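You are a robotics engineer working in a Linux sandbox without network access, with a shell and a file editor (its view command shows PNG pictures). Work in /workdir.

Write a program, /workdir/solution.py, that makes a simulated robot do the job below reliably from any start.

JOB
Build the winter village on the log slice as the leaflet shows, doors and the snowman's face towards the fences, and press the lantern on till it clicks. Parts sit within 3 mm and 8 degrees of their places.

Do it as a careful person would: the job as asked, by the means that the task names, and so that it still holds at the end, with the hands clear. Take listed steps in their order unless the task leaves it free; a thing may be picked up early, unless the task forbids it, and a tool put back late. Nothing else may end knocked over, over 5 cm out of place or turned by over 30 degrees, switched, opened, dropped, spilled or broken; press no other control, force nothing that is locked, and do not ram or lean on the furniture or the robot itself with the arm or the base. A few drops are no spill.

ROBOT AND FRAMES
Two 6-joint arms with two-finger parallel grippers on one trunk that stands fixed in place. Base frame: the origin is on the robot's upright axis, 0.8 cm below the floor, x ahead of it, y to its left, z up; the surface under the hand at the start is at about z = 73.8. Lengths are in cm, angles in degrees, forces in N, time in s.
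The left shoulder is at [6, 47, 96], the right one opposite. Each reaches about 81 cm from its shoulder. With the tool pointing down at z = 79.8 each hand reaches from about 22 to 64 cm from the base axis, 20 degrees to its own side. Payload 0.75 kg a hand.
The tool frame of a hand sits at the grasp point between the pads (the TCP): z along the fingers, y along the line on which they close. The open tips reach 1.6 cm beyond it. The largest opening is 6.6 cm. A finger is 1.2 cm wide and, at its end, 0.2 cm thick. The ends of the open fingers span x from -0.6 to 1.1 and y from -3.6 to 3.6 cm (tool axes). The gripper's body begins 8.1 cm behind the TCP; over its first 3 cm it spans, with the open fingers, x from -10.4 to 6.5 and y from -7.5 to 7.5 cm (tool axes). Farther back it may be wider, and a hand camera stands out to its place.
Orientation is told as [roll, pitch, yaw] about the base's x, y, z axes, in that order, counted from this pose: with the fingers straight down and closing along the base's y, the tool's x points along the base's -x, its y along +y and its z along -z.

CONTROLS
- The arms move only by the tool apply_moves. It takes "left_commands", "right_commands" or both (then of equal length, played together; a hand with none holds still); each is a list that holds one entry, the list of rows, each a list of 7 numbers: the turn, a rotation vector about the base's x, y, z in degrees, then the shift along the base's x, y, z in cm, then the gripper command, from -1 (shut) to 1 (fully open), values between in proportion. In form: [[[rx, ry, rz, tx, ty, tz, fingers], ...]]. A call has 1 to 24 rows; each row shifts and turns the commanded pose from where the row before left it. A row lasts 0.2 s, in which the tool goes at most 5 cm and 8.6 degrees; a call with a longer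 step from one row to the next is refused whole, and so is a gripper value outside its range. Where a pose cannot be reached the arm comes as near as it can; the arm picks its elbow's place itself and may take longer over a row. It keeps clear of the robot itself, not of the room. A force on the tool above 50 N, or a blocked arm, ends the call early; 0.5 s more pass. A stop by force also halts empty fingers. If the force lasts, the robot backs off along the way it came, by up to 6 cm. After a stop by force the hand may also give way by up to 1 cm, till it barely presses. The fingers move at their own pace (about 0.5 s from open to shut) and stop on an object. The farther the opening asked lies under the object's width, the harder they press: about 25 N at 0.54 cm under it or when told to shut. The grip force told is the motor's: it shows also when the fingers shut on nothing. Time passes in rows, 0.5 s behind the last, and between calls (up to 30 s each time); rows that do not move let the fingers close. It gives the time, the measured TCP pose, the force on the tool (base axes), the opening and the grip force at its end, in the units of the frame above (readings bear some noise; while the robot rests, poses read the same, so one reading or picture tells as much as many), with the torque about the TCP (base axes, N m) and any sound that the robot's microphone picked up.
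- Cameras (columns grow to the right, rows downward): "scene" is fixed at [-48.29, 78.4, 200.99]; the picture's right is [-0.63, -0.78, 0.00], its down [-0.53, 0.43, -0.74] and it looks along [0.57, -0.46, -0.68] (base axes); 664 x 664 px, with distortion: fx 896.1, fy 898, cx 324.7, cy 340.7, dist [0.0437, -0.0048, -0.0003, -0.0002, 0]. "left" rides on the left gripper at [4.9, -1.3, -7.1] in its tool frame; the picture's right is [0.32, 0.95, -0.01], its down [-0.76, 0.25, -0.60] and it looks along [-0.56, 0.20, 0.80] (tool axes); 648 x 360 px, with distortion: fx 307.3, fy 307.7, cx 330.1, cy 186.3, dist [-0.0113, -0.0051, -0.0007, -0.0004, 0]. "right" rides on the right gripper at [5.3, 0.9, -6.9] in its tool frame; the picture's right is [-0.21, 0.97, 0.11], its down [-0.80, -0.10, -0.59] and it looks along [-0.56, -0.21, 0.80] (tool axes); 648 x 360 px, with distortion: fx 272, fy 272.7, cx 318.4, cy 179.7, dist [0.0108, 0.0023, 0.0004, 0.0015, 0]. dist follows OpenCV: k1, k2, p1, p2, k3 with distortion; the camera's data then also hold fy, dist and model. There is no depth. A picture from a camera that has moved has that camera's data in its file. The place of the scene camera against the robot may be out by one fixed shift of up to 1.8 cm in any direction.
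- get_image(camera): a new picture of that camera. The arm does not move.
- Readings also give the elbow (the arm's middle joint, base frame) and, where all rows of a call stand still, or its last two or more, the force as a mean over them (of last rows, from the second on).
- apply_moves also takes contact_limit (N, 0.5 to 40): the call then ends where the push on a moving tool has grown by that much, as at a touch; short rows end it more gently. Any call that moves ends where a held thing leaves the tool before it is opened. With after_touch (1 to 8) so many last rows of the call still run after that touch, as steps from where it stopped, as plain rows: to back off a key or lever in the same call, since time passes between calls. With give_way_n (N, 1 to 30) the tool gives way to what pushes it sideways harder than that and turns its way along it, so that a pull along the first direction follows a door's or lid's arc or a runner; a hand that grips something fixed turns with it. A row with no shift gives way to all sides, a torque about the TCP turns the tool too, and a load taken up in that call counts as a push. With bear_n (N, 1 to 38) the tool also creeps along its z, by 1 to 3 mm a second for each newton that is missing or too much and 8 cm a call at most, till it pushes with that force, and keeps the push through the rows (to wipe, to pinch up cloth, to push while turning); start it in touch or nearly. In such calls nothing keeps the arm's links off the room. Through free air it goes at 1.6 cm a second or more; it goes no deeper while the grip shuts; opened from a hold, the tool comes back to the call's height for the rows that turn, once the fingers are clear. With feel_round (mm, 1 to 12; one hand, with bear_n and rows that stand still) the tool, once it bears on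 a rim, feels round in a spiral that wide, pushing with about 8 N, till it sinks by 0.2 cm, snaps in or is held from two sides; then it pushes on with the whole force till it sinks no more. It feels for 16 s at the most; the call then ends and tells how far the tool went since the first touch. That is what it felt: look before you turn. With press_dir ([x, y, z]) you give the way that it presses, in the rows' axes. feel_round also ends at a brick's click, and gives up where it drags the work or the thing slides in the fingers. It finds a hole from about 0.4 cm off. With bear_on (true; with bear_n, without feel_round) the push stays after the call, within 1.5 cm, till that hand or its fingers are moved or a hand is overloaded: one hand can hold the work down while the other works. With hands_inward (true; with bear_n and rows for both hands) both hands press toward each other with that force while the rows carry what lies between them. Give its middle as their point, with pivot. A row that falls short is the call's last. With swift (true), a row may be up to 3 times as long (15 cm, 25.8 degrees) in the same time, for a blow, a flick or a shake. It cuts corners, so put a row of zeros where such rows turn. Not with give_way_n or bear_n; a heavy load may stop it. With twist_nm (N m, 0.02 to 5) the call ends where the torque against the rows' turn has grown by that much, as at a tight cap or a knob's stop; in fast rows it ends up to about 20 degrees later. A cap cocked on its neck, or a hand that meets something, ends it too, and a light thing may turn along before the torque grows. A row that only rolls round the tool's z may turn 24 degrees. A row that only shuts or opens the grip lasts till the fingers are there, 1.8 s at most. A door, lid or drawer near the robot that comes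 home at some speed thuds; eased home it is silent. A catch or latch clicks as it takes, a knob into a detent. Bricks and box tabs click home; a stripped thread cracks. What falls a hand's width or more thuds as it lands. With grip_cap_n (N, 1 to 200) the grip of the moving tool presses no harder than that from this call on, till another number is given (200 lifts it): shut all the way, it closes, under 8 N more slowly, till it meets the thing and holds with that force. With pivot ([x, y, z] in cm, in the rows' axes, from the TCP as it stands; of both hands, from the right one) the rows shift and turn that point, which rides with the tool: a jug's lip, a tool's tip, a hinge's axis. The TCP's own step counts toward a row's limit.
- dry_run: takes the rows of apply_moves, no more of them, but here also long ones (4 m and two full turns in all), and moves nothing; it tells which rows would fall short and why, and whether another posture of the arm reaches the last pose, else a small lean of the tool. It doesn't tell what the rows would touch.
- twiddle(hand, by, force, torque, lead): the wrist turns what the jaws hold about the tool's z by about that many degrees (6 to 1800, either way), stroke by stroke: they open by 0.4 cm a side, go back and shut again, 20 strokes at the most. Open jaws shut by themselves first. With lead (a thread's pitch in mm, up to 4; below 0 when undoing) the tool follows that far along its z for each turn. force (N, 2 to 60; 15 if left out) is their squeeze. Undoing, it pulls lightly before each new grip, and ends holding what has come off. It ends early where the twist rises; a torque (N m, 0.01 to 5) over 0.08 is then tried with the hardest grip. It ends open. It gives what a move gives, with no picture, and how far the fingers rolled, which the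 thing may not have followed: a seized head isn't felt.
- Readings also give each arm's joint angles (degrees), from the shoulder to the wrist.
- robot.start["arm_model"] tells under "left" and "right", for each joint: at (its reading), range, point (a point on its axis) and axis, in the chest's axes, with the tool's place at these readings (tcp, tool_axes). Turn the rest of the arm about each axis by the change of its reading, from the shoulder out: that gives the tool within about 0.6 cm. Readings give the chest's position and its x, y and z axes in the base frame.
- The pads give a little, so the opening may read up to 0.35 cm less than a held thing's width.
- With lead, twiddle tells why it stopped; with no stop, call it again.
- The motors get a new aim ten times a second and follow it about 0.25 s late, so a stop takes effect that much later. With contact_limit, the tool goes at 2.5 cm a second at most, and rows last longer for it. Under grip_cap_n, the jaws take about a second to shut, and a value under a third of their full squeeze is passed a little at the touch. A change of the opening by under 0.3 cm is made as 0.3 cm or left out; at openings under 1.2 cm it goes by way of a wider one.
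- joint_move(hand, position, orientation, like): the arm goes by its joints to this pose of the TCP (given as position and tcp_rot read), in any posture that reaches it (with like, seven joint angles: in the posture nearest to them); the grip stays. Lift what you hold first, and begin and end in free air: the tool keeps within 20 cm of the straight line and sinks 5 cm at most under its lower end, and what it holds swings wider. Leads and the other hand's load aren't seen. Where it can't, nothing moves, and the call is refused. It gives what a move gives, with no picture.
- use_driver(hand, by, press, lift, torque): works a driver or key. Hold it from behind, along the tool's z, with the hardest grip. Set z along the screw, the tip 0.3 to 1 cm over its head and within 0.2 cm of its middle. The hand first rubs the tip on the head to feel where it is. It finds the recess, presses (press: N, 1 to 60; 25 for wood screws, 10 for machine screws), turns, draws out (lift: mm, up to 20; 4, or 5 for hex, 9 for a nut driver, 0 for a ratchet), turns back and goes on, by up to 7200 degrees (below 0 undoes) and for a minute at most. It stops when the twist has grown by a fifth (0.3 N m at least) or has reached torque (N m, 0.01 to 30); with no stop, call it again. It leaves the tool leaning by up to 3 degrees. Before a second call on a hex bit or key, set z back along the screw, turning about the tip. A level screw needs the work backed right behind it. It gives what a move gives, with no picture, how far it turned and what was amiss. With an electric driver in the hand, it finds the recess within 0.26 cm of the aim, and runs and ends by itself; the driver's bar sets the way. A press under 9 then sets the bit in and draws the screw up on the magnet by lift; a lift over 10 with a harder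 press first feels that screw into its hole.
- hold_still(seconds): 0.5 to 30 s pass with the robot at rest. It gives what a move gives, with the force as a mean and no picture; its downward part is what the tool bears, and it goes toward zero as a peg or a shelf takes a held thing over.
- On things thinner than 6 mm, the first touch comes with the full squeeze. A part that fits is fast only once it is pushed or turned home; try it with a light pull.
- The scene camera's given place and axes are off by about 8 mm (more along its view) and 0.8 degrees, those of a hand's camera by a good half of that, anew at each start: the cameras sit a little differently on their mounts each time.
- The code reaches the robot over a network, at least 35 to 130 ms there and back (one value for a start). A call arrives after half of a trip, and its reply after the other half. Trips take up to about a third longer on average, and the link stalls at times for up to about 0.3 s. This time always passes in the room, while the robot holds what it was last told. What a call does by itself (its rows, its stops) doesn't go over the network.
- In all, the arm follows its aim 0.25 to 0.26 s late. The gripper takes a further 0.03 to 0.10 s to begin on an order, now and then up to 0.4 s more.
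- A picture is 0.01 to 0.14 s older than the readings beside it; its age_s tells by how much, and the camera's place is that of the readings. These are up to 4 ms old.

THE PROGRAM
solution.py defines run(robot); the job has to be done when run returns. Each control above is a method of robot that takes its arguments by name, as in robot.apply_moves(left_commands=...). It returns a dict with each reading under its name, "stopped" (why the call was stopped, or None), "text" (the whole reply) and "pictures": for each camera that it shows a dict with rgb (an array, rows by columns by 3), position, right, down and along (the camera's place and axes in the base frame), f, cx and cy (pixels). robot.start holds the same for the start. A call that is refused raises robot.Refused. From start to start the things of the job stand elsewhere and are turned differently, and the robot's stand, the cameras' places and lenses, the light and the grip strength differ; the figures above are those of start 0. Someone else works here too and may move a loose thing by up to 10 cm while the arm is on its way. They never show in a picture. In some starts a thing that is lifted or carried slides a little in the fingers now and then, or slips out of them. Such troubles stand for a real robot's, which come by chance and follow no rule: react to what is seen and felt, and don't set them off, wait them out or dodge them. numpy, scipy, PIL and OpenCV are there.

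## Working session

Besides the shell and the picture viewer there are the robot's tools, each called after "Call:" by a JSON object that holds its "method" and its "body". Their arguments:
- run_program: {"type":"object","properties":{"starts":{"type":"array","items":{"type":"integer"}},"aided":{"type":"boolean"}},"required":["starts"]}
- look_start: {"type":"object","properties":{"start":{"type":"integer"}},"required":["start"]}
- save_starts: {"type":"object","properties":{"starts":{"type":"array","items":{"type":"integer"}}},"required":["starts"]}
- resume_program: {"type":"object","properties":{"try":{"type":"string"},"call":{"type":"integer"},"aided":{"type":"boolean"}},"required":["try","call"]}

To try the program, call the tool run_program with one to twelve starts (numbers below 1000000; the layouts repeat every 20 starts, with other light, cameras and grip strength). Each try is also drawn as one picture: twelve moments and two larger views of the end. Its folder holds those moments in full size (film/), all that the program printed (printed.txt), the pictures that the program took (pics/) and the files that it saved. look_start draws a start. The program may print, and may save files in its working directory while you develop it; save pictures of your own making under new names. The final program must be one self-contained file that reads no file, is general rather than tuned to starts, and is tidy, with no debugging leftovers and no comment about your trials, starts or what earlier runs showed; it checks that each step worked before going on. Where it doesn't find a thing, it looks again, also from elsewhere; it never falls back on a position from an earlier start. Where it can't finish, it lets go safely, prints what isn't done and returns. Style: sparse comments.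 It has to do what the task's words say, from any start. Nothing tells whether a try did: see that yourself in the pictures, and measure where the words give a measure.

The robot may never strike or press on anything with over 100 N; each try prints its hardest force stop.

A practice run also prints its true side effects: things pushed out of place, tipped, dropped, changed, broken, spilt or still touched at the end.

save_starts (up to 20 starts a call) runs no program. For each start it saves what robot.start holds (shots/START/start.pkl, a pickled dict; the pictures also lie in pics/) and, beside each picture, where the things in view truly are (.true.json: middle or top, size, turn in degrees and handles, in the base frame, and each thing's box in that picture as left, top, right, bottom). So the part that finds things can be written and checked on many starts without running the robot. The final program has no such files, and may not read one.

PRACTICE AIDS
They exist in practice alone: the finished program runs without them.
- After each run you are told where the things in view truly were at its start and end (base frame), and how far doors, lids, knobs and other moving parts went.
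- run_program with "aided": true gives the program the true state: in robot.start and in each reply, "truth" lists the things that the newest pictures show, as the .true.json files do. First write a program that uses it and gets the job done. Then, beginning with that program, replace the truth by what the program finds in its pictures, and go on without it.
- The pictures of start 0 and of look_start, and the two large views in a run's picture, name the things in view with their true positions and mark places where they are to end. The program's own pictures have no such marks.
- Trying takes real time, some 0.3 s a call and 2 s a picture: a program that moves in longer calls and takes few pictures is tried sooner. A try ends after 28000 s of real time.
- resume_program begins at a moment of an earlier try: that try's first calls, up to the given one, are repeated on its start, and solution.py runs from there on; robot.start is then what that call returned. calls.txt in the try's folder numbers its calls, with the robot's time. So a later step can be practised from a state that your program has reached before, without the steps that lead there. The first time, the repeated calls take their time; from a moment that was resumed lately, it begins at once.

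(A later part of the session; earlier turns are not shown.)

```bash
cd /workdir && cat dev/src/30_vision.py dev/src/35_find.py
```

```text
# ---------------------------------------------------------------- pictures

RECESS, MAT, TABLE = -0.8, -2.4, -3.6  # heights from the slice's face
MAT_HALF = np.array([37.9, 15.9])


def camera_pose(picture):
    T = shift(picture['position'])
    T[:3, :3] = Rotation.from_matrix(np.transpose([picture['right'], picture['down'], picture['along']])).as_matrix()
    return T


def sample(image, pixels, mode=cv2.INTER_LINEAR):
    flat = np.float32(pixels).reshape(-1, 2)
    padded = np.zeros((len(flat) // 512 + 1, 512, 2), np.float32)
    padded.reshape(-1, 2)[:len(flat)] = flat
    values = cv2.remap(image, padded, None, mode).reshape((-1,) + image.shape[2:])
    return values[:len(flat)].reshape(pixels.shape[:-1] + image.shape[2:])


class View:
    """An undistorted picture with its camera's pose."""

    def __init__(self, picture, pose=None):
        self.focal = np.array([picture['f'], picture.get('fy', picture['f'])])
        self.middle = np.array([picture['cx'], picture['cy']])
        K = self.K = np.array([[self.focal[0], 0, self.middle[0]], [0, self.focal[1], self.middle[1]], [0, 0, 1]])
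        rgb = np.ascontiguousarray(picture['rgb'], np.uint8)
        maps = cv2.initUndistortRectifyMap(K, np.float64(picture.get('dist', np.zeros(5))), None, K,
                                           rgb.shape[1::-1], cv2.CV_32FC1)
        self.rgb = cv2.remap(rgb, *maps, cv2.INTER_CUBIC, borderMode=cv2.BORDER_REPLICATE)
        inside = cv2.remap(np.ones(rgb.shape[:2], np.uint8), *maps, cv2.INTER_NEAREST)
        self.frame = cv2.erode(inside, np.ones((5, 5)), borderValue=0)
        self.clear = self.frame.copy()
        self.smooth = cv2.GaussianBlur(np.float32(self.rgb), (0, 0), 0.7)
        self.pose = camera_pose(picture) if pose is None else pose

    def pixels(self, points):
        P = (self.K @ inverse(self.pose)[:3]).astype(points.dtype)
        u, v, depth = P[:, :3] @ points.reshape(-1, 3).T + P[:, 3:]
        depth = np.where(depth > 0.05, depth, 1e-3)
        return np.stack([u / depth, v / depth], -1).reshape(points.shape[:-1] + (2,))

    def cover(self, hulls, margin=2):
        """Mask of the pixels that convex sets of points cover."""
        mask = np.zeros_like(self.frame)
        for corners in hulls:
            outline = cv2.convexHull(np.int32(np.rint(np.clip(self.pixels(corners), -9000, 9000))))
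            cv2.fillConvexPoly(mask, outline, 1)
        return cv2.dilate(mask, np.ones((2 * margin + 1, 2 * margin + 1)))

    def without(self, hulls):
        """The same view with the pixels of some things left out."""
        view = copy.copy(self)
        ahead = [hull for hull in hulls if np.all((hull - self.pose[:3, 3]) @ self.pose[:3, 2] > 0.3)]
        view.clear = self.clear & ~self.cover(ahead, 3)
        return view

    def from_tool(self):
        """The same view with its pose in the tool's frame."""
        view = copy.copy(self)
        view.pose = inverse(self.tool) @ self.pose
        return view

    def ground_cover(self, points):
        """Like cover, for a dense set of points of which some may be behind the camera."""
        ahead = points[(points - self.pose[:3, 3]) @ self.pose[:3, 2] > 2]
        return self.cover([ahead] if len(ahead) else [], 0)

    def encode(self, S, mat):
        """Gives each pixel a code for its colour and for what lies behind: table, mat or slice."""
        sheet = grid(np.linspace(-1, 1, 20), np.linspace(-1, 1, 10), [0])
        log = carried(S, np.r_[SLICE_POINTS, SLICE_POINTS + MAT * UP] * [1.05, 1.06, 1])
        zone = np.maximum(self.ground_cover(carried(mat, sheet * [*MAT_HALF - 0.8, 1])), 2 * self.ground_cover(log))
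        self.codes = (self.rgb >> 3) @ np.int32([1024, 32, 1]) + np.int32(zone) * 32 ** 3
        self.work = self.clear & self.ground_cover(carried(mat, sheet * [*MAT_HALF + 14, 1]))


FINGER_TIP = np.array([[-.07, 0, 1.6], [.92, 0, 1.6], [-.07, .18, 1.6], [.92, .18, 1.6],
                       [-2.04, .54, -4], [2.05, .54, -4], [-2.04, 2.65, -4], [2.05, 2.65, -4]])
FINGER_ROOT = np.array([[x, y, z] for x, z in [(-2.04, -4), (2, -3.75), (2.7, -4.5), (2.9, -5.1), (2.7, -5.7), (1.4, -8.1), (-3.5, -8.1)]
                        for y in (.155 - .097 * z, 2.7)])


def fingers(width):
    return [(corners + [0, width / 2, 0]) * [1, side, 1] for corners in (FINGER_TIP, FINGER_ROOT) for side in (-1, 1)]


def finger_edges(view, T):
    """The fingers' outline in a view whose pose is in the tool's frame."""
    found = []
    for side in (-1, 1):
        for a, b, shares, outward in ((0, 4, np.linspace(.04, .95, 25), [-1, -1, 0]),
                                      (0, 1, np.linspace(.15, .85, 8), [0, -1, 1]),
                                      (3, 7, np.linspace(.04, .6, 25), [1, 1, 0])):
            if outward[1] > 0 or view.width / 2 - side * view.pose[1, 3] > 0.6:
                along = FINGER_TIP[b] - FINGER_TIP[a]
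                found += [np.multiply([FINGER_TIP[a] + share * along + [0, view.width / 2, 0], along, outward], [1, side, 1])
                          for share in shares]
    points, tangents, outward = np.swapaxes(found, 0, 1) @ T[:3, :3].T
    return points + T[:3, 3], tangents, outward


RECESSES = [(-4, 6, 2.85, 2.85), (.4, 6, 5.05, 3.65), (10.5, .5, 4.25, 3.25), (-5, -8.2, 5.65, 1.45), (2.8, -8.2, 5.65, 1.45)]
BORES = [(-10.5, 4, 3.13), (7.8, 7.2, 3.13), (-12.2, -3, 2.53), (10.2, -6.2, 2.53), (-4.5, -1.5, 2.22), (3.5, -1.8, 2.73)]


def slice_edges():
    """Points on the edges of the slice's pale face, with the directions in which it lies."""
    points, normals = [], []
    for x, y, long, wide in RECESSES:
        for side in (-1, 1):
            for a in np.linspace(-.42, .42, int(3 * long)):
                points.append([x + a * long, y + side * wide / 2, 0])
                normals.append([0, side, 0])
            for a in np.linspace(-.36, .36, int(3 * wide)):
                points.append([x + side * long / 2, y + a * wide, 0])
                normals.append([side, 0, 0])
    for (x, y, across), a in itertools.product(BORES, np.arange(0, 360, 20) * DEG):
        normals.append([np.cos(a), np.sin(a), 0])
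        points.append([x, y, 0] + np.multiply(normals[-1], across / 2))
    for a in np.arange(0, 360, 2) * DEG:
        normals.append(-unit(np.array([np.cos(a) / 16.3, np.sin(a) / 11.85, 0])))
        points.append([16.29 * np.cos(a), 11.85 * np.sin(a), 0] - normals[-1] * (.048 * np.sin(5 * a + .15) + .033 * np.sin(11 * a - 1.17)))
    return np.array(points), np.array(normals, float)


SLICE_POINTS, SLICE_NORMALS = slice_edges()
PALENESS = np.float32([0.1, 0.3, 0.6])


def slopes(grey, blur):
    """Gradient field with the strong edges all equally long."""
    grey = cv2.GaussianBlur(grey, (0, 0), blur)
    field = np.dstack([cv2.Sobel(grey, -1, 1, 0), cv2.Sobel(grey, -1, 0, 1)]) / 8
    return field / (length(field)[..., None] + 9 / blur)


def search_slice(view, height):
    """Rough pose of the slice, wherever it lies in the picture."""
    cell, corner = 0.4, np.array([10.0, -55.0])
    spots = grid(np.arange(275), np.arange(190))[:, ::-1] * cell + corner
    pixels = view.pixels(np.c_[spots, np.full(len(spots), height)]).reshape(275, 190, 2)
    field = slopes(sample(view.smooth, pixels) @ PALENESS, 1) * sample(view.clear, pixels)[..., None]
    best = (-np.inf, None)
    for yaw in np.arange(0, 360, 3) * DEG:
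        template = np.zeros((91, 91, 2), np.float32)
        at = np.rint(carried(turn(2, yaw), SLICE_POINTS) / cell).astype(int) + 45
        np.add.at(template, (at[:, 1], at[:, 0]), carried(turn(2, yaw), SLICE_NORMALS)[:, :2])
        _, score, _, place = cv2.minMaxLoc(cv2.matchTemplate(field, template, cv2.TM_CCORR))
        if score > best[0]:
            best = (score, shift([*(corner + np.add(place, 45) * cell), height]) @ turn(2, yaw))
    return best[1]


def swing_to_slice(view, T, span):
    """The slice's pose T, swung about the camera by up to span degrees to match the picture."""
    field = slopes(view.smooth @ PALENESS, 2.5) * view.clear[..., None]
    points, normals = carried(T, SLICE_POINTS[::2]), SLICE_NORMALS[::2] @ T[:3, :3].T
    across = across_edges(view, points, np.cross(normals, UP), normals)[1]
    steps = np.arange(-span, span + 0.1, 0.8)
    swings = view.pose @ motion(grid(steps, steps, steps[::2], [0], [0], [0]) * DEG) @ inverse(view.pose)
    scores = np.sum(sample(field, view.pixels(carried(swings, points))) * across, (1, 2))
    return swings[np.argmax(scores)] @ T


def across_edges(view, points, tangents, outward):
    """Pixels of edge points and the directions across their edges."""
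    pixels = view.pixels(points)
    across = unit((view.pixels(points + 0.01 * tangents) - pixels)[:, ::-1] * [1, -1])
    side = np.sum((view.pixels(points + 0.01 * outward) - pixels) * across, 1)
    return pixels, across * np.where(side < 0, -1, 1)[:, None]


def nearest_edges(view, pixels, across, reach, contrast=None):
    """How far along `across` the picture has an edge, and how strong it is."""
    steps = np.arange(-reach - 1, reach + 1.1, 0.5)
    line = pixels[:, None] + steps[:, None] * across[:, None]
    colours = sample(view.smooth, line)
    rise = colours[:, 2:] - colours[:, :-2]
    rise = length(rise) / 1.7 if contrast is None else np.maximum(rise @ contrast, 0)
    a, b, c = rise[:, :-2], rise[:, 1:-1], rise[:, 2:]
    peak = b * (b >= a) * (b >= c) * sample(view.clear, line[:, 2:-2], cv2.INTER_NEAREST)
    best = np.arange(len(pixels)), np.argmax(peak * np.exp(-(steps[2:-2] / reach) ** 2), 1)
    finer = 0.25 * (a[best] - c[best]) / np.minimum(a[best] - 2 * b[best] + c[best], -1e-6)
    return steps[2:-2][best[1]] + np.clip(finer, -0.5, 0.5), peak[best]


def fit(views, edges_of, T, prior, reaches, anchor=None, contrast=None):
    """Moves the pose T till its edges lie on those in the views.

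    Gives the pose, the information that the views hold on it, and the share of edges met.
    """
    anchor = T if anchor is None else anchor
    for reach in reaches:
        rates, gaps, strengths = [], [], []
        for view in views:
            points, tangents, outward = edges_of(view, T)
            pixels, across = across_edges(view, points, tangents, outward)
            seen = sample(view.clear, pixels, cv2.INTER_NEAREST) > 0
            points, pixels, across = points[seen], pixels[seen], across[seen]
            gap, strength = nearest_edges(view, pixels, across, reach, contrast)
            depth = (points - view.pose[:3, 3]) @ view.pose[:3, 2]
            pull = np.c_[across * view.focal, -np.sum(across * (pixels - view.middle), 1)]
            pull = pull @ view.pose[:3, :3].T / depth[:, None]
            rates.append(np.c_[np.cross(points - T[:3, 3], pull), pull])
            gaps.append(gap)
            strengths.append(strength)
        rate, gap, strength = map(np.concatenate, (rates, gaps, strengths))
        trust = np.clip((strength - 2) / 8, 0, 1)
        spread, step = max(0.45, reach / 4), np.zeros(6)
        for softness in (3, 1.5, 1, 1):
            weight = trust / (1 + ((gap - rate @ step) / (softness * spread)) ** 2) / (2 * spread) ** 2
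            information = rate.T * weight @ rate
            step = np.linalg.solve(information + prior, rate.T * weight @ gap + prior @ change(T, anchor))
        T = nudged(T, step)
    met = (abs(gap - rate @ step) < 1) & (strength > 3)
    return T, information, met.sum() / (len(met) + 10)


def fit_slice(views, T, prior, reaches):
    def edges_of(view, T):
        normals = SLICE_NORMALS @ T[:3, :3].T
        return carried(T, SLICE_POINTS), np.cross(normals, T[:3, 2]), normals
    return fit(views, edges_of, T, prior, reaches, contrast=PALENESS)


def find_slice(view, T):
    """Fits the slice near T or, failing that, wherever it is in the picture."""
    found = fit_slice([view], swing_to_slice(view, T, 4), firmness(5, 5, 3, 3), [10, 6, 4, 2, 2])
    if found[2] > 0.55:
        return found
    return fit_slice([view], swing_to_slice(view, search_slice(view, T[2, 3]), 2.4), firmness(5, 10, 3, 3), [14, 10, 6, 4, 2, 2])


def least_squares(residuals, x, spread, rounds=4):
    for _ in range(rounds):
        r = residuals(x)
        J = np.stack([(residuals(x + step) - r) * 1e3 for step in np.diag(spread) * 1e-3], 1)
        x = x - spread * np.linalg.solve(J.T @ J, J.T @ r)
    return x


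# ---------------------------------------------------------------- finding parts

# brightness, redness and blueness against the mat's colour (logarithms), then their spreads
PAINTS = {
    'white': (.15, .22, .05, .32, .055, .06), 'wood': (0, .31, -.11, .45, .09, .12),
    'red': (-.55, 1.05, .08, .35, .38, .25), 'brown': (-.45, .47, -.08, .4, .12, .09),
    'blue': (-.55, -.13, .44, .36, .15, .14), 'teal': (-.9, -.15, .14, .45, .15, .07),
    'fir': (-1.15, .08, -.09, .48, .075, .06), 'black': (-1.0, .13, .06, .32, .09, .06),
    'yellow': (-.3, .35, -.5, .3, .11, .25), 'mat': (-.3, .005, -.012, .33, .03, .03),
}


def paint_table(views):
    """For each colour code of one camera, the chance of each paint; common colours are background."""
    codes = np.concatenate([view.codes[view.work > 0][::5] for view in views])
    common = np.bincount(codes, minlength=3 * 32 ** 3).reshape(3, -1)
    common = common / (common.sum(1, keepdims=True) + 1)
    levels = grid(*[np.arange(4, 256, 8)] * 3) + 15
    tones = np.log(levels) @ [[1 / 3, 1, 0], [1 / 3, -1, -1], [1 / 3, 0, 1]]
    tones -= np.median(tones[codes[codes // 32 ** 3 == 1] - 32 ** 3], 0)
    common[0] *= tones[:, 0] > np.quantile(tones[codes[codes < 32 ** 3], 0], 0.6) - 0.5
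    common[1] *= tones[:, 1] < 0.1
    mean, spread = np.hsplit(np.array(list(PAINTS.values())), 2)
    chance = (1 + np.sum(((tones[:, None] - mean) / spread) ** 2, 2) / 10) ** -6.5
    chance *= 32 / spread.prod(1) / levels.prod(1)[:, None]
    total = chance.sum(1) + 2 / levels.prod(1)
    table = chance / (total + common)[..., None]
    table[..., -1] = chance[:, -1] / total
    return np.float32(table).reshape(-1, len(PAINTS))


def find_mat(views, S):
    """The pose of the green mat's top, turned about like the slice."""
    spots = grid(np.arange(-45, 45.1, 0.4), np.arange(-22, 22.1, 0.4), [MAT])
    beside = carried(S, grid(np.r_[-30:-19, 20:31], np.arange(-7, 8), [MAT]))
    greens = []
    for view in views:
        redness = np.log((view.smooth[..., 0] + 15) / (view.smooth[..., 1] + 15))
        greens.append(np.float32((redness < np.quantile(sample(redness, view.pixels(beside)), 0.2) + 0.18) - 0.15) * view.clear)
    best = (-np.inf, None)
    for T in S @ turn(2, np.arange(-35, 36) * DEG):
        votes = sum(sample(green, view.pixels(carried(T, spots))) for view, green in zip(views, greens))
        votes = cv2.blur(votes.reshape(226, 111), tuple(np.int32(5 * MAT_HALF[::-1])), borderType=cv2.BORDER_CONSTANT)
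        if votes.max() > best[0]:
            best = (votes.max(), T @ shift(spots[votes.argmax()]))
    return best[1]


@functools.cache
def probes(shape):
    """Points just inside and outside a shape, with what each paint counts for there."""
    names = np.array(list(PAINTS))
    own = np.clip([6 * np.mean(shape.paints == name) for name in names], 0, 1)
    inner, outer = shape.skin - 0.25 * shape.normals, shape.skin + 0.7 * shape.normals
    inside = np.flatnonzero((shape.distance(inner) < -0.15) & np.isin(shape.paints, names))[:40]
    outside = np.flatnonzero((shape.distance(outer) > 0.5) & (outer[:, 2] > 0))[:40]
    dark = np.isin(names, ['black', 'fir', 'teal', 'brown'])
    own = np.maximum(own, 0.5 * dark * (own[dark].max() > 0.9))
    weights = np.maximum(shape.paints[inside, None] == names, 0.4 * own) - 0.25 * (own < 0.1)
    return np.r_[inner[inside], outer[outside]], np.r_[weights, np.tile(-0.8 * own, (40, 1))]


def paint_votes(views, points, weights):
    """The weighted paints that the views show at sets of points, as a mean for each set."""
    kinds, kind = np.unique(np.float32(weights), axis=0, return_inverse=True)
    points = np.float32(points)
    total, seen = np.zeros(points.shape[:-1], np.float32), np.float32(0.7)
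    for view in views:
        pixels = view.pixels(points)
        clear = sample(view.clear, pixels, cv2.INTER_NEAREST)
        if kinds.tobytes() not in view.tables:
            view.tables[kinds.tobytes()] = view.tables[None] @ kinds.T
        total += clear * view.tables[kinds.tobytes()][sample(view.codes, pixels, cv2.INTER_NEAREST), kind.ravel()]
        seen = seen + clear
    return np.mean(total / seen, -1)


def likeness(views, shape, poses):
    """How well the colours in and around a shape fit at each of the poses, up to about 0.6."""
    points, weights = probes(shape)
    return 2 * paint_votes(views, carried(poses, points), weights)


def best_views(views, point, count):
    seeing = [view for view in views if sample(view.clear, view.pixels(point[None]))[0]]
    return sorted(seeing, key=lambda view: length(view.pose[:3, 3] - point))[:count]


def edge_presence(view, pixels, across):
    rise, run = (length(sample(view.smooth, pixels + step) - sample(view.smooth, pixels - step))
                 for step in (across, across[:, ::-1] * [1, -1]))
    return np.clip((rise - 2 * run - 6) / 25, 0, 1) * sample(view.clear, pixels)


def outline_score(views, shape, T):
    """Share of the outline along which the pictures have an edge that runs the same way."""
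    present, seen = 0, 10
    for view in views:
        pixels, across = across_edges(view, *shape.edges(view, T, creases=False))
        present += edge_presence(view, pixels, 1.5 * across).sum()
        seen += np.count_nonzero(sample(view.clear, pixels))
    return present / seen


def slide_to_edges(views, shape, T, span):
    """The pose within span cm of T, on the same level, whose outline meets the most edges."""
    steps = np.linspace(-span, span, 9)
    moves = nudged(T, grid([0], [0], steps[::2] / 4, steps, steps, [0])) @ inverse(T)
    scores = np.zeros(len(moves))
    for view in views:
        points, tangents, outward = shape.edges(view, T, creases=False)
        every = len(points) // 40 + 1
        across = across_edges(view, points[::every], tangents[::every], outward[::every])[1]
        across *= max(1.5, span / 5 * view.focal[0] / length(view.pose[:3, 3] - T[:3, 3]))
        scores += edge_presence(view, view.pixels(carried(moves, points[::every])), across).sum(1)
    return moves[np.argmax(scores)] @ T


def peaks(points, scores, apart, count):
    order, found = np.argsort(-scores), []
    while len(order) and len(found) < count:
        found.append(order[0])
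        order = order[length(points[order] - points[order[0]]) > apart]
    return found


def judge(views, shape, T):
    return max(likeness(views, shape, T), 0) ** 0.5 * outline_score(views, shape, T)


def candidates(views, shape, spots, attitudes, count=4):
    """The likeliest poses of a shape that rests on one of the spots, each with its score."""
    body = carried(attitudes[0], shape.corners)
    column = np.linspace(.15, .7, 5)[:, None] * body[:, 2].max() * UP
    ring = column + (length(body[:, :2]).max() + 1) * turn(2, np.arange(5) * 144 * DEG)[:, :3, 0]
    outside = probes(shape)[1][-5:]
    rough = paint_votes(views, spots[:, None] + np.r_[column, ring], np.r_[-outside, outside])
    leads = []
    for spot in spots[peaks(spots, rough, 2, 4 * count)]:
        chosen = best_views(views, spot + column[2], 8)
        if chosen:
            for step in (0.9, 0.5, 0.25):
                around = spot + step * grid([-1, 0, 1], [-1, 0, 1], [0])
                scores = likeness(chosen, shape, shift(around)[:, None] @ attitudes)
                spot = around[scores.max(1).argmax()]
            leads.append((spot, scores.max(0), chosen))
    found = []
    for index in peaks(np.array([lead[0] for lead in leads]), np.array([lead[1].max() for lead in leads]), 1, count):
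        spot, scores, chosen = leads[index]
        poses = [slide_to_edges(chosen, shape, shift(spot) @ attitudes[best], 0.8) for best in np.argsort(-scores)[:4]]
        T = max(poses, key=lambda T: outline_score(chosen, shape, T))
        T = fit(chosen, shape.edges, T, firmness(.3, 10, .3, .08), [4, 3, 2])[0]
        found.append((judge(chosen, shape, T), T))
    return found
```

```bash
cd /workdir && cat dev/src/40_arm.py dev/src/45_site.py
```

```text
# ---------------------------------------------------------------- arms

UPPER_ARM, FOREARM, HAND = np.array([6.0, 0.0, 30.0]), 30.0, 20.0
JOINT_LOW = np.array([-170, -60, 23, -165, 14, -168]) * DEG
JOINT_HIGH = np.array([170, 68.5, 165, 165, 121, 168]) * DEG
WIDEST = 6.6
# spreads of: joint offsets, their growth with load, the shoulder's pose, the camera's mount
ERROR_SPREAD = np.r_[np.array([1, 1, 1.5, 3, 3, 3, .01, .5, .5, .3, .3, .01, .15, .15, .01]) * DEG,
                     [.3] * 3, [.15 * DEG] * 3, [.03] * 3]


def joint_loads(q):
    """Gravity's torque on each joint, as a share of its largest."""
    fore = q[..., 1] + q[..., 2]
    s, c = np.sin(fore), np.cos(fore)
    s3, c3, s4, c4 = np.sin(q[..., 3]), np.cos(q[..., 3]), np.sin(q[..., 4]), np.cos(q[..., 4])
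    elbow = 0.8 * s + 0.2 * (s * c4 + c * c3 * s4)
    return np.stack([0 * s, 0.57 * np.sin(q[..., 1] + 0.2) + 0.43 * elbow, elbow,
                     -s * s3 * s4, s * c3 * c4 + c * s4, 0 * s], -1)


def forward(q):
    """Tool pose from the shoulder."""
    return (turn(2, q[..., 0]) @ turn(1, q[..., 1]) @ shift(UPPER_ARM) @ turn(1, q[..., 2])
            @ shift(FOREARM * UP) @ turn(2, q[..., 3]) @ turn(1, q[..., 4]) @ turn(2, q[..., 5])
            @ shift(HAND * UP))


def backward(T):
    """Joint angles for a tool pose from the shoulder; out of reach the elbow is just past its limit."""
    wrist = T[..., :3, 3] - HAND * T[..., :3, 2]
    upper, crook = length(UPPER_ARM), np.arctan2(UPPER_ARM[0], UPPER_ARM[2])
    bend = np.arccos(np.clip((length(wrist) ** 2 - upper ** 2 - FOREARM ** 2) / (2 * upper * FOREARM), -1, 1))
    bend = np.maximum(bend, JOINT_LOW[2] - crook - 4 * DEG)
    lift = (np.arctan2(length(wrist[..., :2]), wrist[..., 2]) - crook
            - np.arctan2(FOREARM * np.sin(bend), upper + FOREARM * np.cos(bend)))
    waist = np.arctan2(wrist[..., 1], wrist[..., 0])
    M = inverse(turn(2, waist) @ turn(1, lift + bend + crook)) @ T
    return np.stack([waist, lift, bend + crook, np.arctan2(M[..., 1, 2], M[..., 0, 2]),
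                     np.arccos(np.clip(M[..., 2, 2], -1, 1)), np.arctan2(M[..., 2, 1], -M[..., 2, 0])], -1)


def tool_pose(position, yaw, lean):
    """The tool pointing down, its fingers swung by lean towards the direction yaw."""
    return shift(position) @ turn(2, yaw) @ turn(1, np.pi - lean)


class Arm:
    """One arm: its calibration, and moves that allow for the friction in its joints."""

    def __init__(self, robot, name):
        start = robot.start
        self.robot, self.name = robot, name
        self.shoulder = np.add(start['chest position'], start['arm_model'][name]['point'][1])
        self.errors = np.zeros(len(ERROR_SPREAD))
        self.strain = np.zeros(6)
        self.load = self.hold = self.first_hold = None
        self.held_views, self.tables = [], {}
        self.read(start)
        self.opening = self.width
        self.given_mount = inverse(shift(self.shoulder) @ forward(self.q)) @ camera_pose(start['pictures'][name])
        self.fitted_mount = self.given_mount

    def read(self, reply):
        T = shift(reply[self.name + '_position'] - self.shoulder)
        T[:3, :3] = Rotation.from_euler('xyz', reply[self.name + '_tcp_rot'], degrees=True).as_matrix()
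        self.q = backward(T @ turn(1, np.pi))
        self.width = reply[self.name + '_gripper_width']
        self.force = np.array(reply.get(self.name + '_mean force', reply[self.name + '_wrist_force']))
        self.reply = reply

    def tool_at(self, q, errors=None):
        e = self.errors if errors is None else errors
        return shift(self.shoulder) @ motion(e[12:18]) @ forward(q + e[:6] + e[6:12] * joint_loads(q))

    def mount(self, errors=None):
        return self.fitted_mount @ motion((self.errors if errors is None else errors)[18:])

    @property
    def tool(self):
        return self.tool_at(self.q)

    def joints_for(self, T):
        e = self.errors
        q = backward(inverse(shift(self.shoulder) @ motion(e[12:18])) @ T) - e[:6]
        return q - e[6:12] * joint_loads(q)

    def reaches(self, T):
        q = self.joints_for(T)
        return np.all((q > JOINT_LOW) & (q < JOINT_HIGH), -1)

    def bearing(self, point):
        return np.arctan2(point[1] - self.shoulder[1], point[0] - self.shoulder[0])

    @staticmethod
    def play(q):
        """How far each joint's command must lead before the joint moves."""
        return (np.array([.14, .55, .2, .1, .12, .1]) + [0, .82, .2, 0, 0, 0] * abs(joint_loads(q))) * DEG

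    @staticmethod
    def sag(q):
        return np.array([0, 2, .45, .35, .3, 0]) * joint_loads(q) * DEG

    def send(self, steps, **options):
        fingers = float(np.clip(2 * self.opening / WIDEST - 1, -1, 1))
        rows = [[*map(float, step[:3] / DEG), *map(float, step[3:]), fingers] for step in steps]
        self.read(self.robot.apply_moves(**{self.name + '_commands': [rows]}, **options))
        return self.reply

    def follow(self, path, rest=0, touching=False, **options):
        """Goes through the joint angles of path. False if the arm was stopped."""
        before = reached = self.q
        strain = self.strain
        aims = [before + strain - self.sag(before)]
        for q in path:
            moving = abs(q - reached) > 0.02 * DEG + 0.1 * self.play(q) * ((q - reached) * strain < 0)
            strain = np.where(moving, np.sign(q - reached) * self.play(q), strain)
            reached = np.where(moving, q, reached)
            aims.append(reached + strain - self.sag(reached))
        poses, steps = forward(np.array(aims)), []
        for step in change(poses[:-1], poses[1:]):
            count = int(max(length(step[3:]) / 4.9, length(step[:3]) / (8.4 * DEG))) + 1
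            steps += [step / count] * count
        steps += [np.zeros(6)] * rest
        for begin in range(0, len(steps), 24):
            if self.send(steps[begin:begin + 24], **options)['stopped']:
                break
        self.strain = strain + reached - self.q
        if self.reply['stopped']:
            self.strain = self.sag(self.q)
        elif not touching:
            play = self.play(self.q)
            pulled = (self.q - before) * np.sign(strain) > 0.12 * DEG
            self.strain = np.where(pulled, np.sign(strain) * play, np.clip(self.strain, -play, play))
        return not self.reply['stopped']

    def go(self, *goals, pace=2.5, **options):
        """Goes straight through nearby poses."""
        legs = [self.line(a, b, pace) for a, b in zip((self.tool, *goals), goals)]
        return self.follow(np.concatenate(legs), **options)

    def lean_on(self, more):
        """Winds the joints' commands further against what the hand bears on."""
        before = self.q
        aim = before + self.strain - self.sag(before)
        self.send([change(forward(aim), forward(aim + more)) / 2] * 2 + [np.zeros(6)] * 2)
        self.strain = self.sag(self.q) if self.reply['stopped'] else self.strain + more + before - self.q

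    def line(self, start, goal, pace=3.0):
        """Joint angles along the straight way between two poses."""
        whole = change(start, goal)
        count = int(max(length(whole[3:]) / pace, length(whole[:3]) / (1.6 * pace * DEG))) + 1
        return self.joints_for(nudged(start, np.arange(1, count + 1)[:, None] / count * whole))

    def sweep(self, start, goal):
        """Joint angles along a way on which the joints turn evenly and the height changes evenly."""
        a, b = self.joints_for(start), self.joints_for(goal)
        share = np.linspace(0, 1, 301)
        path = a + share[:, None] * (b - a)
        poses = self.tool_at(path)
        poses[:, 2, 3] = np.maximum(poses[:, 2, 3], start[2, 3] + share * (goal[2, 3] - start[2, 3]))
        path = self.joints_for(poses)
        steps = change(poses[:-1], poses[1:])
        rows = np.r_[0, np.cumsum(np.maximum(length(steps[:, 3:]) / 4, length(steps[:, :3]) / (7.5 * DEG)))]
        marks = np.linspace(min(0.3, rows[-1]), rows[-1], int(rows[-1]) + 2)
        return np.stack([np.interp(marks, rows, joint) for joint in path.T], 1)

    def set_fingers(self, opening, rows=3, **options):
        self.opening = opening
        self.send(np.zeros((rows, 6)), **options)

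    def look(self):
        picture = self.robot.get_image(camera=self.name)['pictures'][self.name]
        self.q = backward(shift(-self.shoulder) @ camera_pose(picture) @ inverse(self.given_mount))
        view = View(picture, self.tool @ self.mount())
        view.q, view.width, view.tool, view.arm = self.q, self.width, self.tool, self
        view.clear[view.cover([carried(self.tool, corners) for corners in fingers(self.width)]) > 0] = 0
        return view


# ---------------------------------------------------------------- the work place

def hand_points(width):
    """Points on the underside of a hand, in the tool's frame."""
    shares = np.r_[0, .07, .15, .25:1.01:.125][:, None, None]
    tip = (FINGER_TIP[:4] + shares * (FINGER_TIP[4:] - FINGER_TIP[:4])).reshape(-1, 2, 3)
    finger = np.concatenate([*tip, tip.mean(1), FINGER_ROOT]) + [0, width / 2, 0]
    return np.concatenate([finger, finger * [1, -1, 1],
                           grid(np.linspace(-3.3, 3.5, 4), np.linspace(-7.8, 7.8, 9), [-7.7]),
                           grid([-3.3, 3.5], np.linspace(-7.8, 7.8, 9), [-12.5]),
                           grid([3.5, 6.8], [-2.7, -.9, .9, 2.7], [-5.3, -8.5]),
                           grid(np.linspace(-12.8, -5, 5), [-2.8, -.9, .9, 2.8], [-9.5]),
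                           grid([-12.8], [-2.8, 0, 2.8], [-13, -17]),
                           grid([-4, 4], [-3.3, 0, 3.3], [-15, -18, -21, -24])])


class Relief:
    """A map of the heights of things, each given by its corners."""
    CELL, CORNER = 0.2, np.array([0, -80])

    def __init__(self, hulls):
        heights = np.zeros((800, 500), np.float32)
        for corners in sorted(hulls, key=lambda corners: corners[:, 2].max()):
            outline = cv2.convexHull(np.int32(np.rint((corners[:, :2] - self.CORNER) / self.CELL)))
            cv2.fillConvexPoly(heights, outline, float(corners[:, 2].max()))
        self.maps = {0: heights}

    def height(self, points, margin=0):
        """The greatest height within margin of each point."""
        cells = round(margin / self.CELL)
        if cells not in self.maps:
            self.maps[cells] = cv2.dilate(self.maps[0], cv2.getStructuringElement(cv2.MORPH_ELLIPSE, (2 * cells + 1,) * 2))
        return sample(self.maps[cells], (points[..., :2] - self.CORNER) / self.CELL, cv2.INTER_NEAREST)

    def gap(self, points, margin):
        return np.min(points[..., 2] - self.height(points, margin), -1)


ROUND = 24
LEANS = np.arange(-175, 181, 5) * DEG
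TIP = np.array([0.43, 0, 1.6])


def grip(height, width, yaw=0, bite=0.0, span=0.0, cost=0.0):
    """A hold at a height on a part's axis; the fingertips reach bite beyond it and must clear span."""
    grasps = tool_pose(height * UP, yaw * DEG, LEANS) @ shift(bite * UP - TIP)
    return grasps, width, max(span, width), cost


class Kind:
    """How a sort of part is recognised, held and joined.

    turns: how often its outline repeats round its axis; joint: size and depth of what fits together;
    mark: two points on the door or nose, the distance to its surroundings, the colours that set it off.
    """

    def __init__(self, turns, joint, *grips, mark=None, sure=0.24):
        self.turns = turn(2, np.arange(turns) * 2 * np.pi / turns)
        self.round = turns == ROUND
        self.joint, self.depth, self.mark, self.sure = np.array(joint[:2]), joint[2], mark, sure
        grasps, self.widths, self.spans, self.costs = map(np.array, zip(*grips))
        self.grasps = self.turns[:, None, None] @ grasps


def door(x, y):
    return [x, y, .9], [x, y, 1.7], .85, [-1, 0, 0]


NOSE = [0, -1.35, 1.45], [0, -1.7, 1.45], .55, [1, 0, -1]
KINDS = {
    'cottage': Kind(2, (4.2, 3.2, .8), grip(2.3, 3.2), grip(2.3, 4.2, 90, cost=.3), mark=door(.82, -1.62)),
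    'blue roof': Kind(2, (3, 1.6, .7), grip(.55, 4.4, bite=.15), grip(.9, 5.6, 90)),
    'brown roof': Kind(2, (2.2, 1.2, .7), grip(.55, 4, bite=.15, cost=1.5), grip(.9, 4.8, 90)),
    'spire': Kind(ROUND, (1, 1, .7), grip(.65, 2.9, bite=.2)),
    'tower': Kind(4, (2.8, 2.8, .8), grip(4, 2.8), grip(6.3, 2.8, cost=1), mark=door(0, -1.42)),
    'church': Kind(2, (5, 3.6, .8), grip(2.5, 3.6), grip(2.5, 5, 90, cost=.5), mark=door(0, -1.82)),
    'snowman body': Kind(ROUND, (2.6, 2.6, .8), grip(2.37, 3.4, bite=.7)),
    'snowman head': Kind(ROUND, (.8, .8, .7), grip(1.4, 2.4, bite=.6), mark=NOSE),
    'fence': Kind(2, (5.6, 1.4, .8), grip(3, .6, bite=.6, span=1.4), grip(3, 5.6, 90, bite=.3, cost=2)),
    'spruce': Kind(ROUND, (2.4, 2.4, .8), grip(1.6, 2.45, span=3.1), grip(2.95, 2.65, bite=.9, span=3.1, cost=1), sure=.14),
    'fir': Kind(ROUND, (3, 3, .8), grip(3.2, 3.55, bite=1, span=4), sure=.14),
    'lamp post': Kind(ROUND, (2.1, 2.1, .8), grip(2.6, 1.2, span=1.6), grip(4, 1.2, span=1.6, cost=1), sure=.17),
    'lantern': Kind(ROUND, (.6, .6, .78), grip(.85, 1.6, bite=.25, span=1.9)),
    'hat': Kind(ROUND, (.6, .6, .59), grip(1.05, 1.6, bite=.25, span=1.8)),
}


class Part:
    def __init__(self, name, pose):
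        self.name, self.shape, self.kind, self.pose = name, SHAPES[name], KINDS[name], pose

    @property
    def middle(self):
        return carried(self.pose, self.shape.middle[None])[0]

    @property
    def top(self):
        return carried(self.pose, self.shape.corners)[:, 2].max()

    def hulls(self):
        return [carried(self.pose, solid.corners) for solid in self.shape.solids]


class Place:
    """Where a part belongs: on the slice or on the part in another place.

    side is the way along the slice's x on which a neighbour stands close.
    """

    def __init__(self, name, offset, base=None, side=0):
        self.name, self.offset, self.base, self.side, self.part = name, shift(offset), base, side, None

    def pose(self, S):
        if self.base is None:
            return S @ self.offset
        T = self.base.pose(S) @ self.offset
        if self.base.part:
            T[:2, 3] = (self.base.part.pose @ self.offset)[:2, 3]
        return T


def leaflet():
    """The places in the leaflet's order."""
    tower, church, cottage, *fences = ([x, y, RECESS] for x, y, _, _ in RECESSES)
    *trees, post, body = ([x, y, RECESS] for x, y, _ in BORES)
    cottage, church, tower = Place('cottage', cottage), Place('church', church, side=-1), Place('tower', tower, side=1)
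    body, post = Place('snowman body', body), Place('lamp post', post)
    head = Place('snowman head', 4 * UP, body)
    return [*(Place('fence', spot) for spot in fences), cottage, church, tower,
            Place('brown roof', 3.8 * UP, cottage), Place('blue roof', 4.4 * UP, church, side=-1), Place('spire', 8.5 * UP, tower),
            body, head, Place('hat', 2.48 * UP, head), post, Place('lantern', 5.82 * UP, post),
            *(Place(name, spot) for name, spot in zip(['fir', 'fir', 'spruce', 'spruce'], trees))]


class Site:
    """The arms and what is known of the things on the table."""

    def __init__(self, robot):
        self.robot = robot
        self.arms = [Arm(robot, name) for name in ('left', 'right')]
        self.places, self.parts, self.busy = leaflet(), [], None
        scene = View(robot.start['pictures']['scene'])
        S = fit_slice([scene], search_slice(scene, 76.8), firmness(1, 10, 3, .5), [5, 3, 2, 2])[0]
        self.slice = shift(S[:3, 3]) @ turn(2, heading(S))
        self.mat = find_mat([scene], self.slice)

    def ground(self):
        long, wide = MAT_HALF
        return [grid([0, 100], [-80, 80], [self.slice[2, 3] + TABLE]),
                carried(self.mat, grid([-long, long], [-wide, wide], [0])),
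                carried(self.slice, SLICE_POINTS * [1.045, 1.055, 1])]

    def relief(self, *without):
        """All that a hand must stay clear of; the leaflet rises behind the mat."""
        long, wide = MAT_HALF
        hulls = self.ground() + [grid([0, 18], [-80, 80], [87])]
        hulls += [carried(self.mat, grid([-80, 80], [wide + behind, 90], [1.7 * behind - 2])) for behind in range(2, 18)]
        if len(self.parts) < len(self.places):
            hulls.append(carried(self.mat, grid([-long - 6, long + 6], [-wide - 6, wide], [9.5])))
        return Relief(hulls + [hull for part in self.parts if part not in without for hull in part.hulls()])

    def hiding(self, view, part):
        """The view without the things that stand before a part."""
        eye = view.pose[:3, 3]
        return view.without([hull for other in self.parts if other is not part for hull in other.hulls()
                             if length(hull.mean(0) - eye) < length(part.middle - eye)])

    def move_slice(self, S):
        for part in self.parts:
            on_it = length(carried(inverse(self.slice), part.middle[None])[0, :2] / [16.5, 12]) < 1
            if on_it and all(part is not arm.load for arm in self.arms):
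                part.pose = S @ inverse(self.slice) @ part.pose
        self.slice = S

    def track_slice(self, views):
        """Follows small shifts of the slice. Gives the share of its edges met."""
        views = [view.without([hull for part in self.parts for hull in part.hulls()]) for view in views]
        level = shift([*self.slice[:2, 3], self.mat[2, 3] - MAT]) @ turn(2, heading(self.slice))
        S, _, met = max((fit_slice(views, level, firmness(.1, 1, .2, .06), reaches)
                         for reaches in ([4, 3, 2, 2], [12, 8, 5, 3, 2, 2])), key=lambda found: found[2])
        note('   slice %.2f' % met, change(self.slice, S) / ([DEG] * 3 + [.1] * 3))
        if met > 0.45:
            self.move_slice(S)
        return met

    def travel(self, arm, goal):
        """Goes up, across and down to goal. The other arm makes way first."""
        if self.busy not in (None, arm):
            self.park(self.busy)
        self.busy = arm
        relief, points = self.relief(arm.load), hand_points(max(arm.width, arm.opening))
        if arm.load:
            points = np.r_[points, carried(arm.hold, arm.load.shape.skin[:150])]
        start = arm.tool
        for level in min(start[2, 3], goal[2, 3]) + np.arange(0, 30):
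            a, b = (raised(T, max(level - T[2, 3], 0)) for T in (start, goal))
            across = arm.sweep(a, b)
            if relief.gap(carried(arm.tool_at(across), points), 2.4).min() > 1.5:
                break
        return arm.follow(np.r_[arm.line(start, a), across, arm.line(b, goal)], rest=1)

    def park(self, arm):
        self.travel(arm, tool_pose(arm.shoulder + [24, 3 * np.sign(arm.shoulder[1]), 8], 0, 0))
        self.busy = None

    def viewpoint(self, arm, target, distance, yaw, lean):
        """The free pose nearest to the wish from which the camera has target beside the fingers."""
        wish = [distance, arm.bearing(target) + yaw * DEG * np.sign(arm.shoulder[1]), lean * DEG]
        options = wish + grid(np.arange(-4, 17, 2), np.arange(-60, 61, 15) * DEG, np.arange(-30, 46, 5) * DEG)
        poses = tool_pose(np.zeros(3), options[:, 1], options[:, 2])
        ahead = carried(arm.mount(), options[:, :1] * unit(np.array([0, -0.3, 1])))
        poses[:, :3, 3] = target - carried(poses, ahead[:, None])[:, 0]
        poses = poses[np.argsort(length((options - wish) / [4, 25 * DEG, 10 * DEG]))]
        poses = poses[arm.reaches(poses) & (poses[:, 0, 3] > 21)]
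        poses = poses[self.relief().gap(carried(poses, hand_points(WIDEST)), 2.4) > 2]
        return poses[0] if len(poses) else None

    def look_at(self, arm, target, *wish):
        pose = self.viewpoint(arm, target, *wish)
        if pose is None:
            return None
        arm.opening = WIDEST
        self.travel(arm, pose)
        return arm.look()


# ---------------------------------------------------------------- calibration

def fit_mount(arm):
    """Finds where the camera sits on the hand from how it sees the fingers."""
    views = []
    for opening in (4, WIDEST):
        arm.set_fingers(opening)
        view = arm.look()
        view.pose, view.clear = arm.given_mount, view.frame
        views.append(view)
    fits = [fit(views, finger_edges, shift(-ahead * arm.given_mount[:3, 2]), firmness(1, 1, .8, .8),
                [30, 20, 10, 6, 4, 2, 2], np.eye(4), PALENESS) for ahead in (-1, 0, 1, 1.8)]
    arm.fitted_mount = inverse(max(fits, key=lambda found: found[2])[0]) @ arm.given_mount


def solve_errors(site, sights):
    """The arms' errors and the slice's pose that agree best with all sightings of the slice."""
    spread = np.r_[ERROR_SPREAD, ERROR_SPREAD, 1e-4, 1e-4, .1, 3, 3, 3]

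    def residuals(x):
        out = [x / spread]
        for arm, errors in zip(site.arms, x[:-6].reshape(2, -1)):
            if sights[arm]:
                q, seen, weight = map(np.array, zip(*sights[arm]))
                miss = change(nudged(site.slice, x[-6:]), arm.tool_at(q, errors) @ arm.mount(errors) @ seen)
                out.append((weight @ miss[..., None]).ravel())
        return np.concatenate(out)

    x = least_squares(residuals, np.r_[site.arms[0].errors, site.arms[1].errors, np.zeros(6)], spread, 3)
    site.arms[0].errors, site.arms[1].errors = x[:-6].reshape(2, -1)
    S = nudged(site.slice, x[-6:] * [0, 0, 1, 1, 1, 1])
    site.slice, site.mat = S, S @ inverse(site.slice) @ site.mat


def calibrate(site):
    wishes = [(30, 0, 0), (28, 45, -10), (24, 100, 0), (26, 140, -10), (24, 40, 30),
              (24, 0, 35), (24, -45, 20), (26, -100, -5), (22, -20, -15)]
    sights = {arm: [] for arm in site.arms}
    site.park(site.arms[1])
    for arm in site.arms:
        site.travel(arm, site.viewpoint(arm, site.slice[:3, 3], *wishes[0]))
        fit_mount(arm)
        for wish in wishes:
            view = site.look_at(arm, site.slice[:3, 3], *wish)
            if view is None:
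                continue
            S, information, met = find_slice(view, site.slice)
            if met > 0.55:
                weight = np.linalg.inv(np.linalg.inv(information) + np.linalg.inv(firmness(.08, .08, .04, .04)))
                sights[arm].append((view.q, inverse(view.pose) @ S, np.linalg.cholesky(weight).T))
                solve_errors(site, sights)
        note(arm.name, len(sights[arm]), arm.errors[:6] / DEG, site.slice[:3, 3], heading(site.slice) / DEG)
        if len(sights[arm]) < 4:
            raise Unfinished('the log slice was not seen well enough')
```

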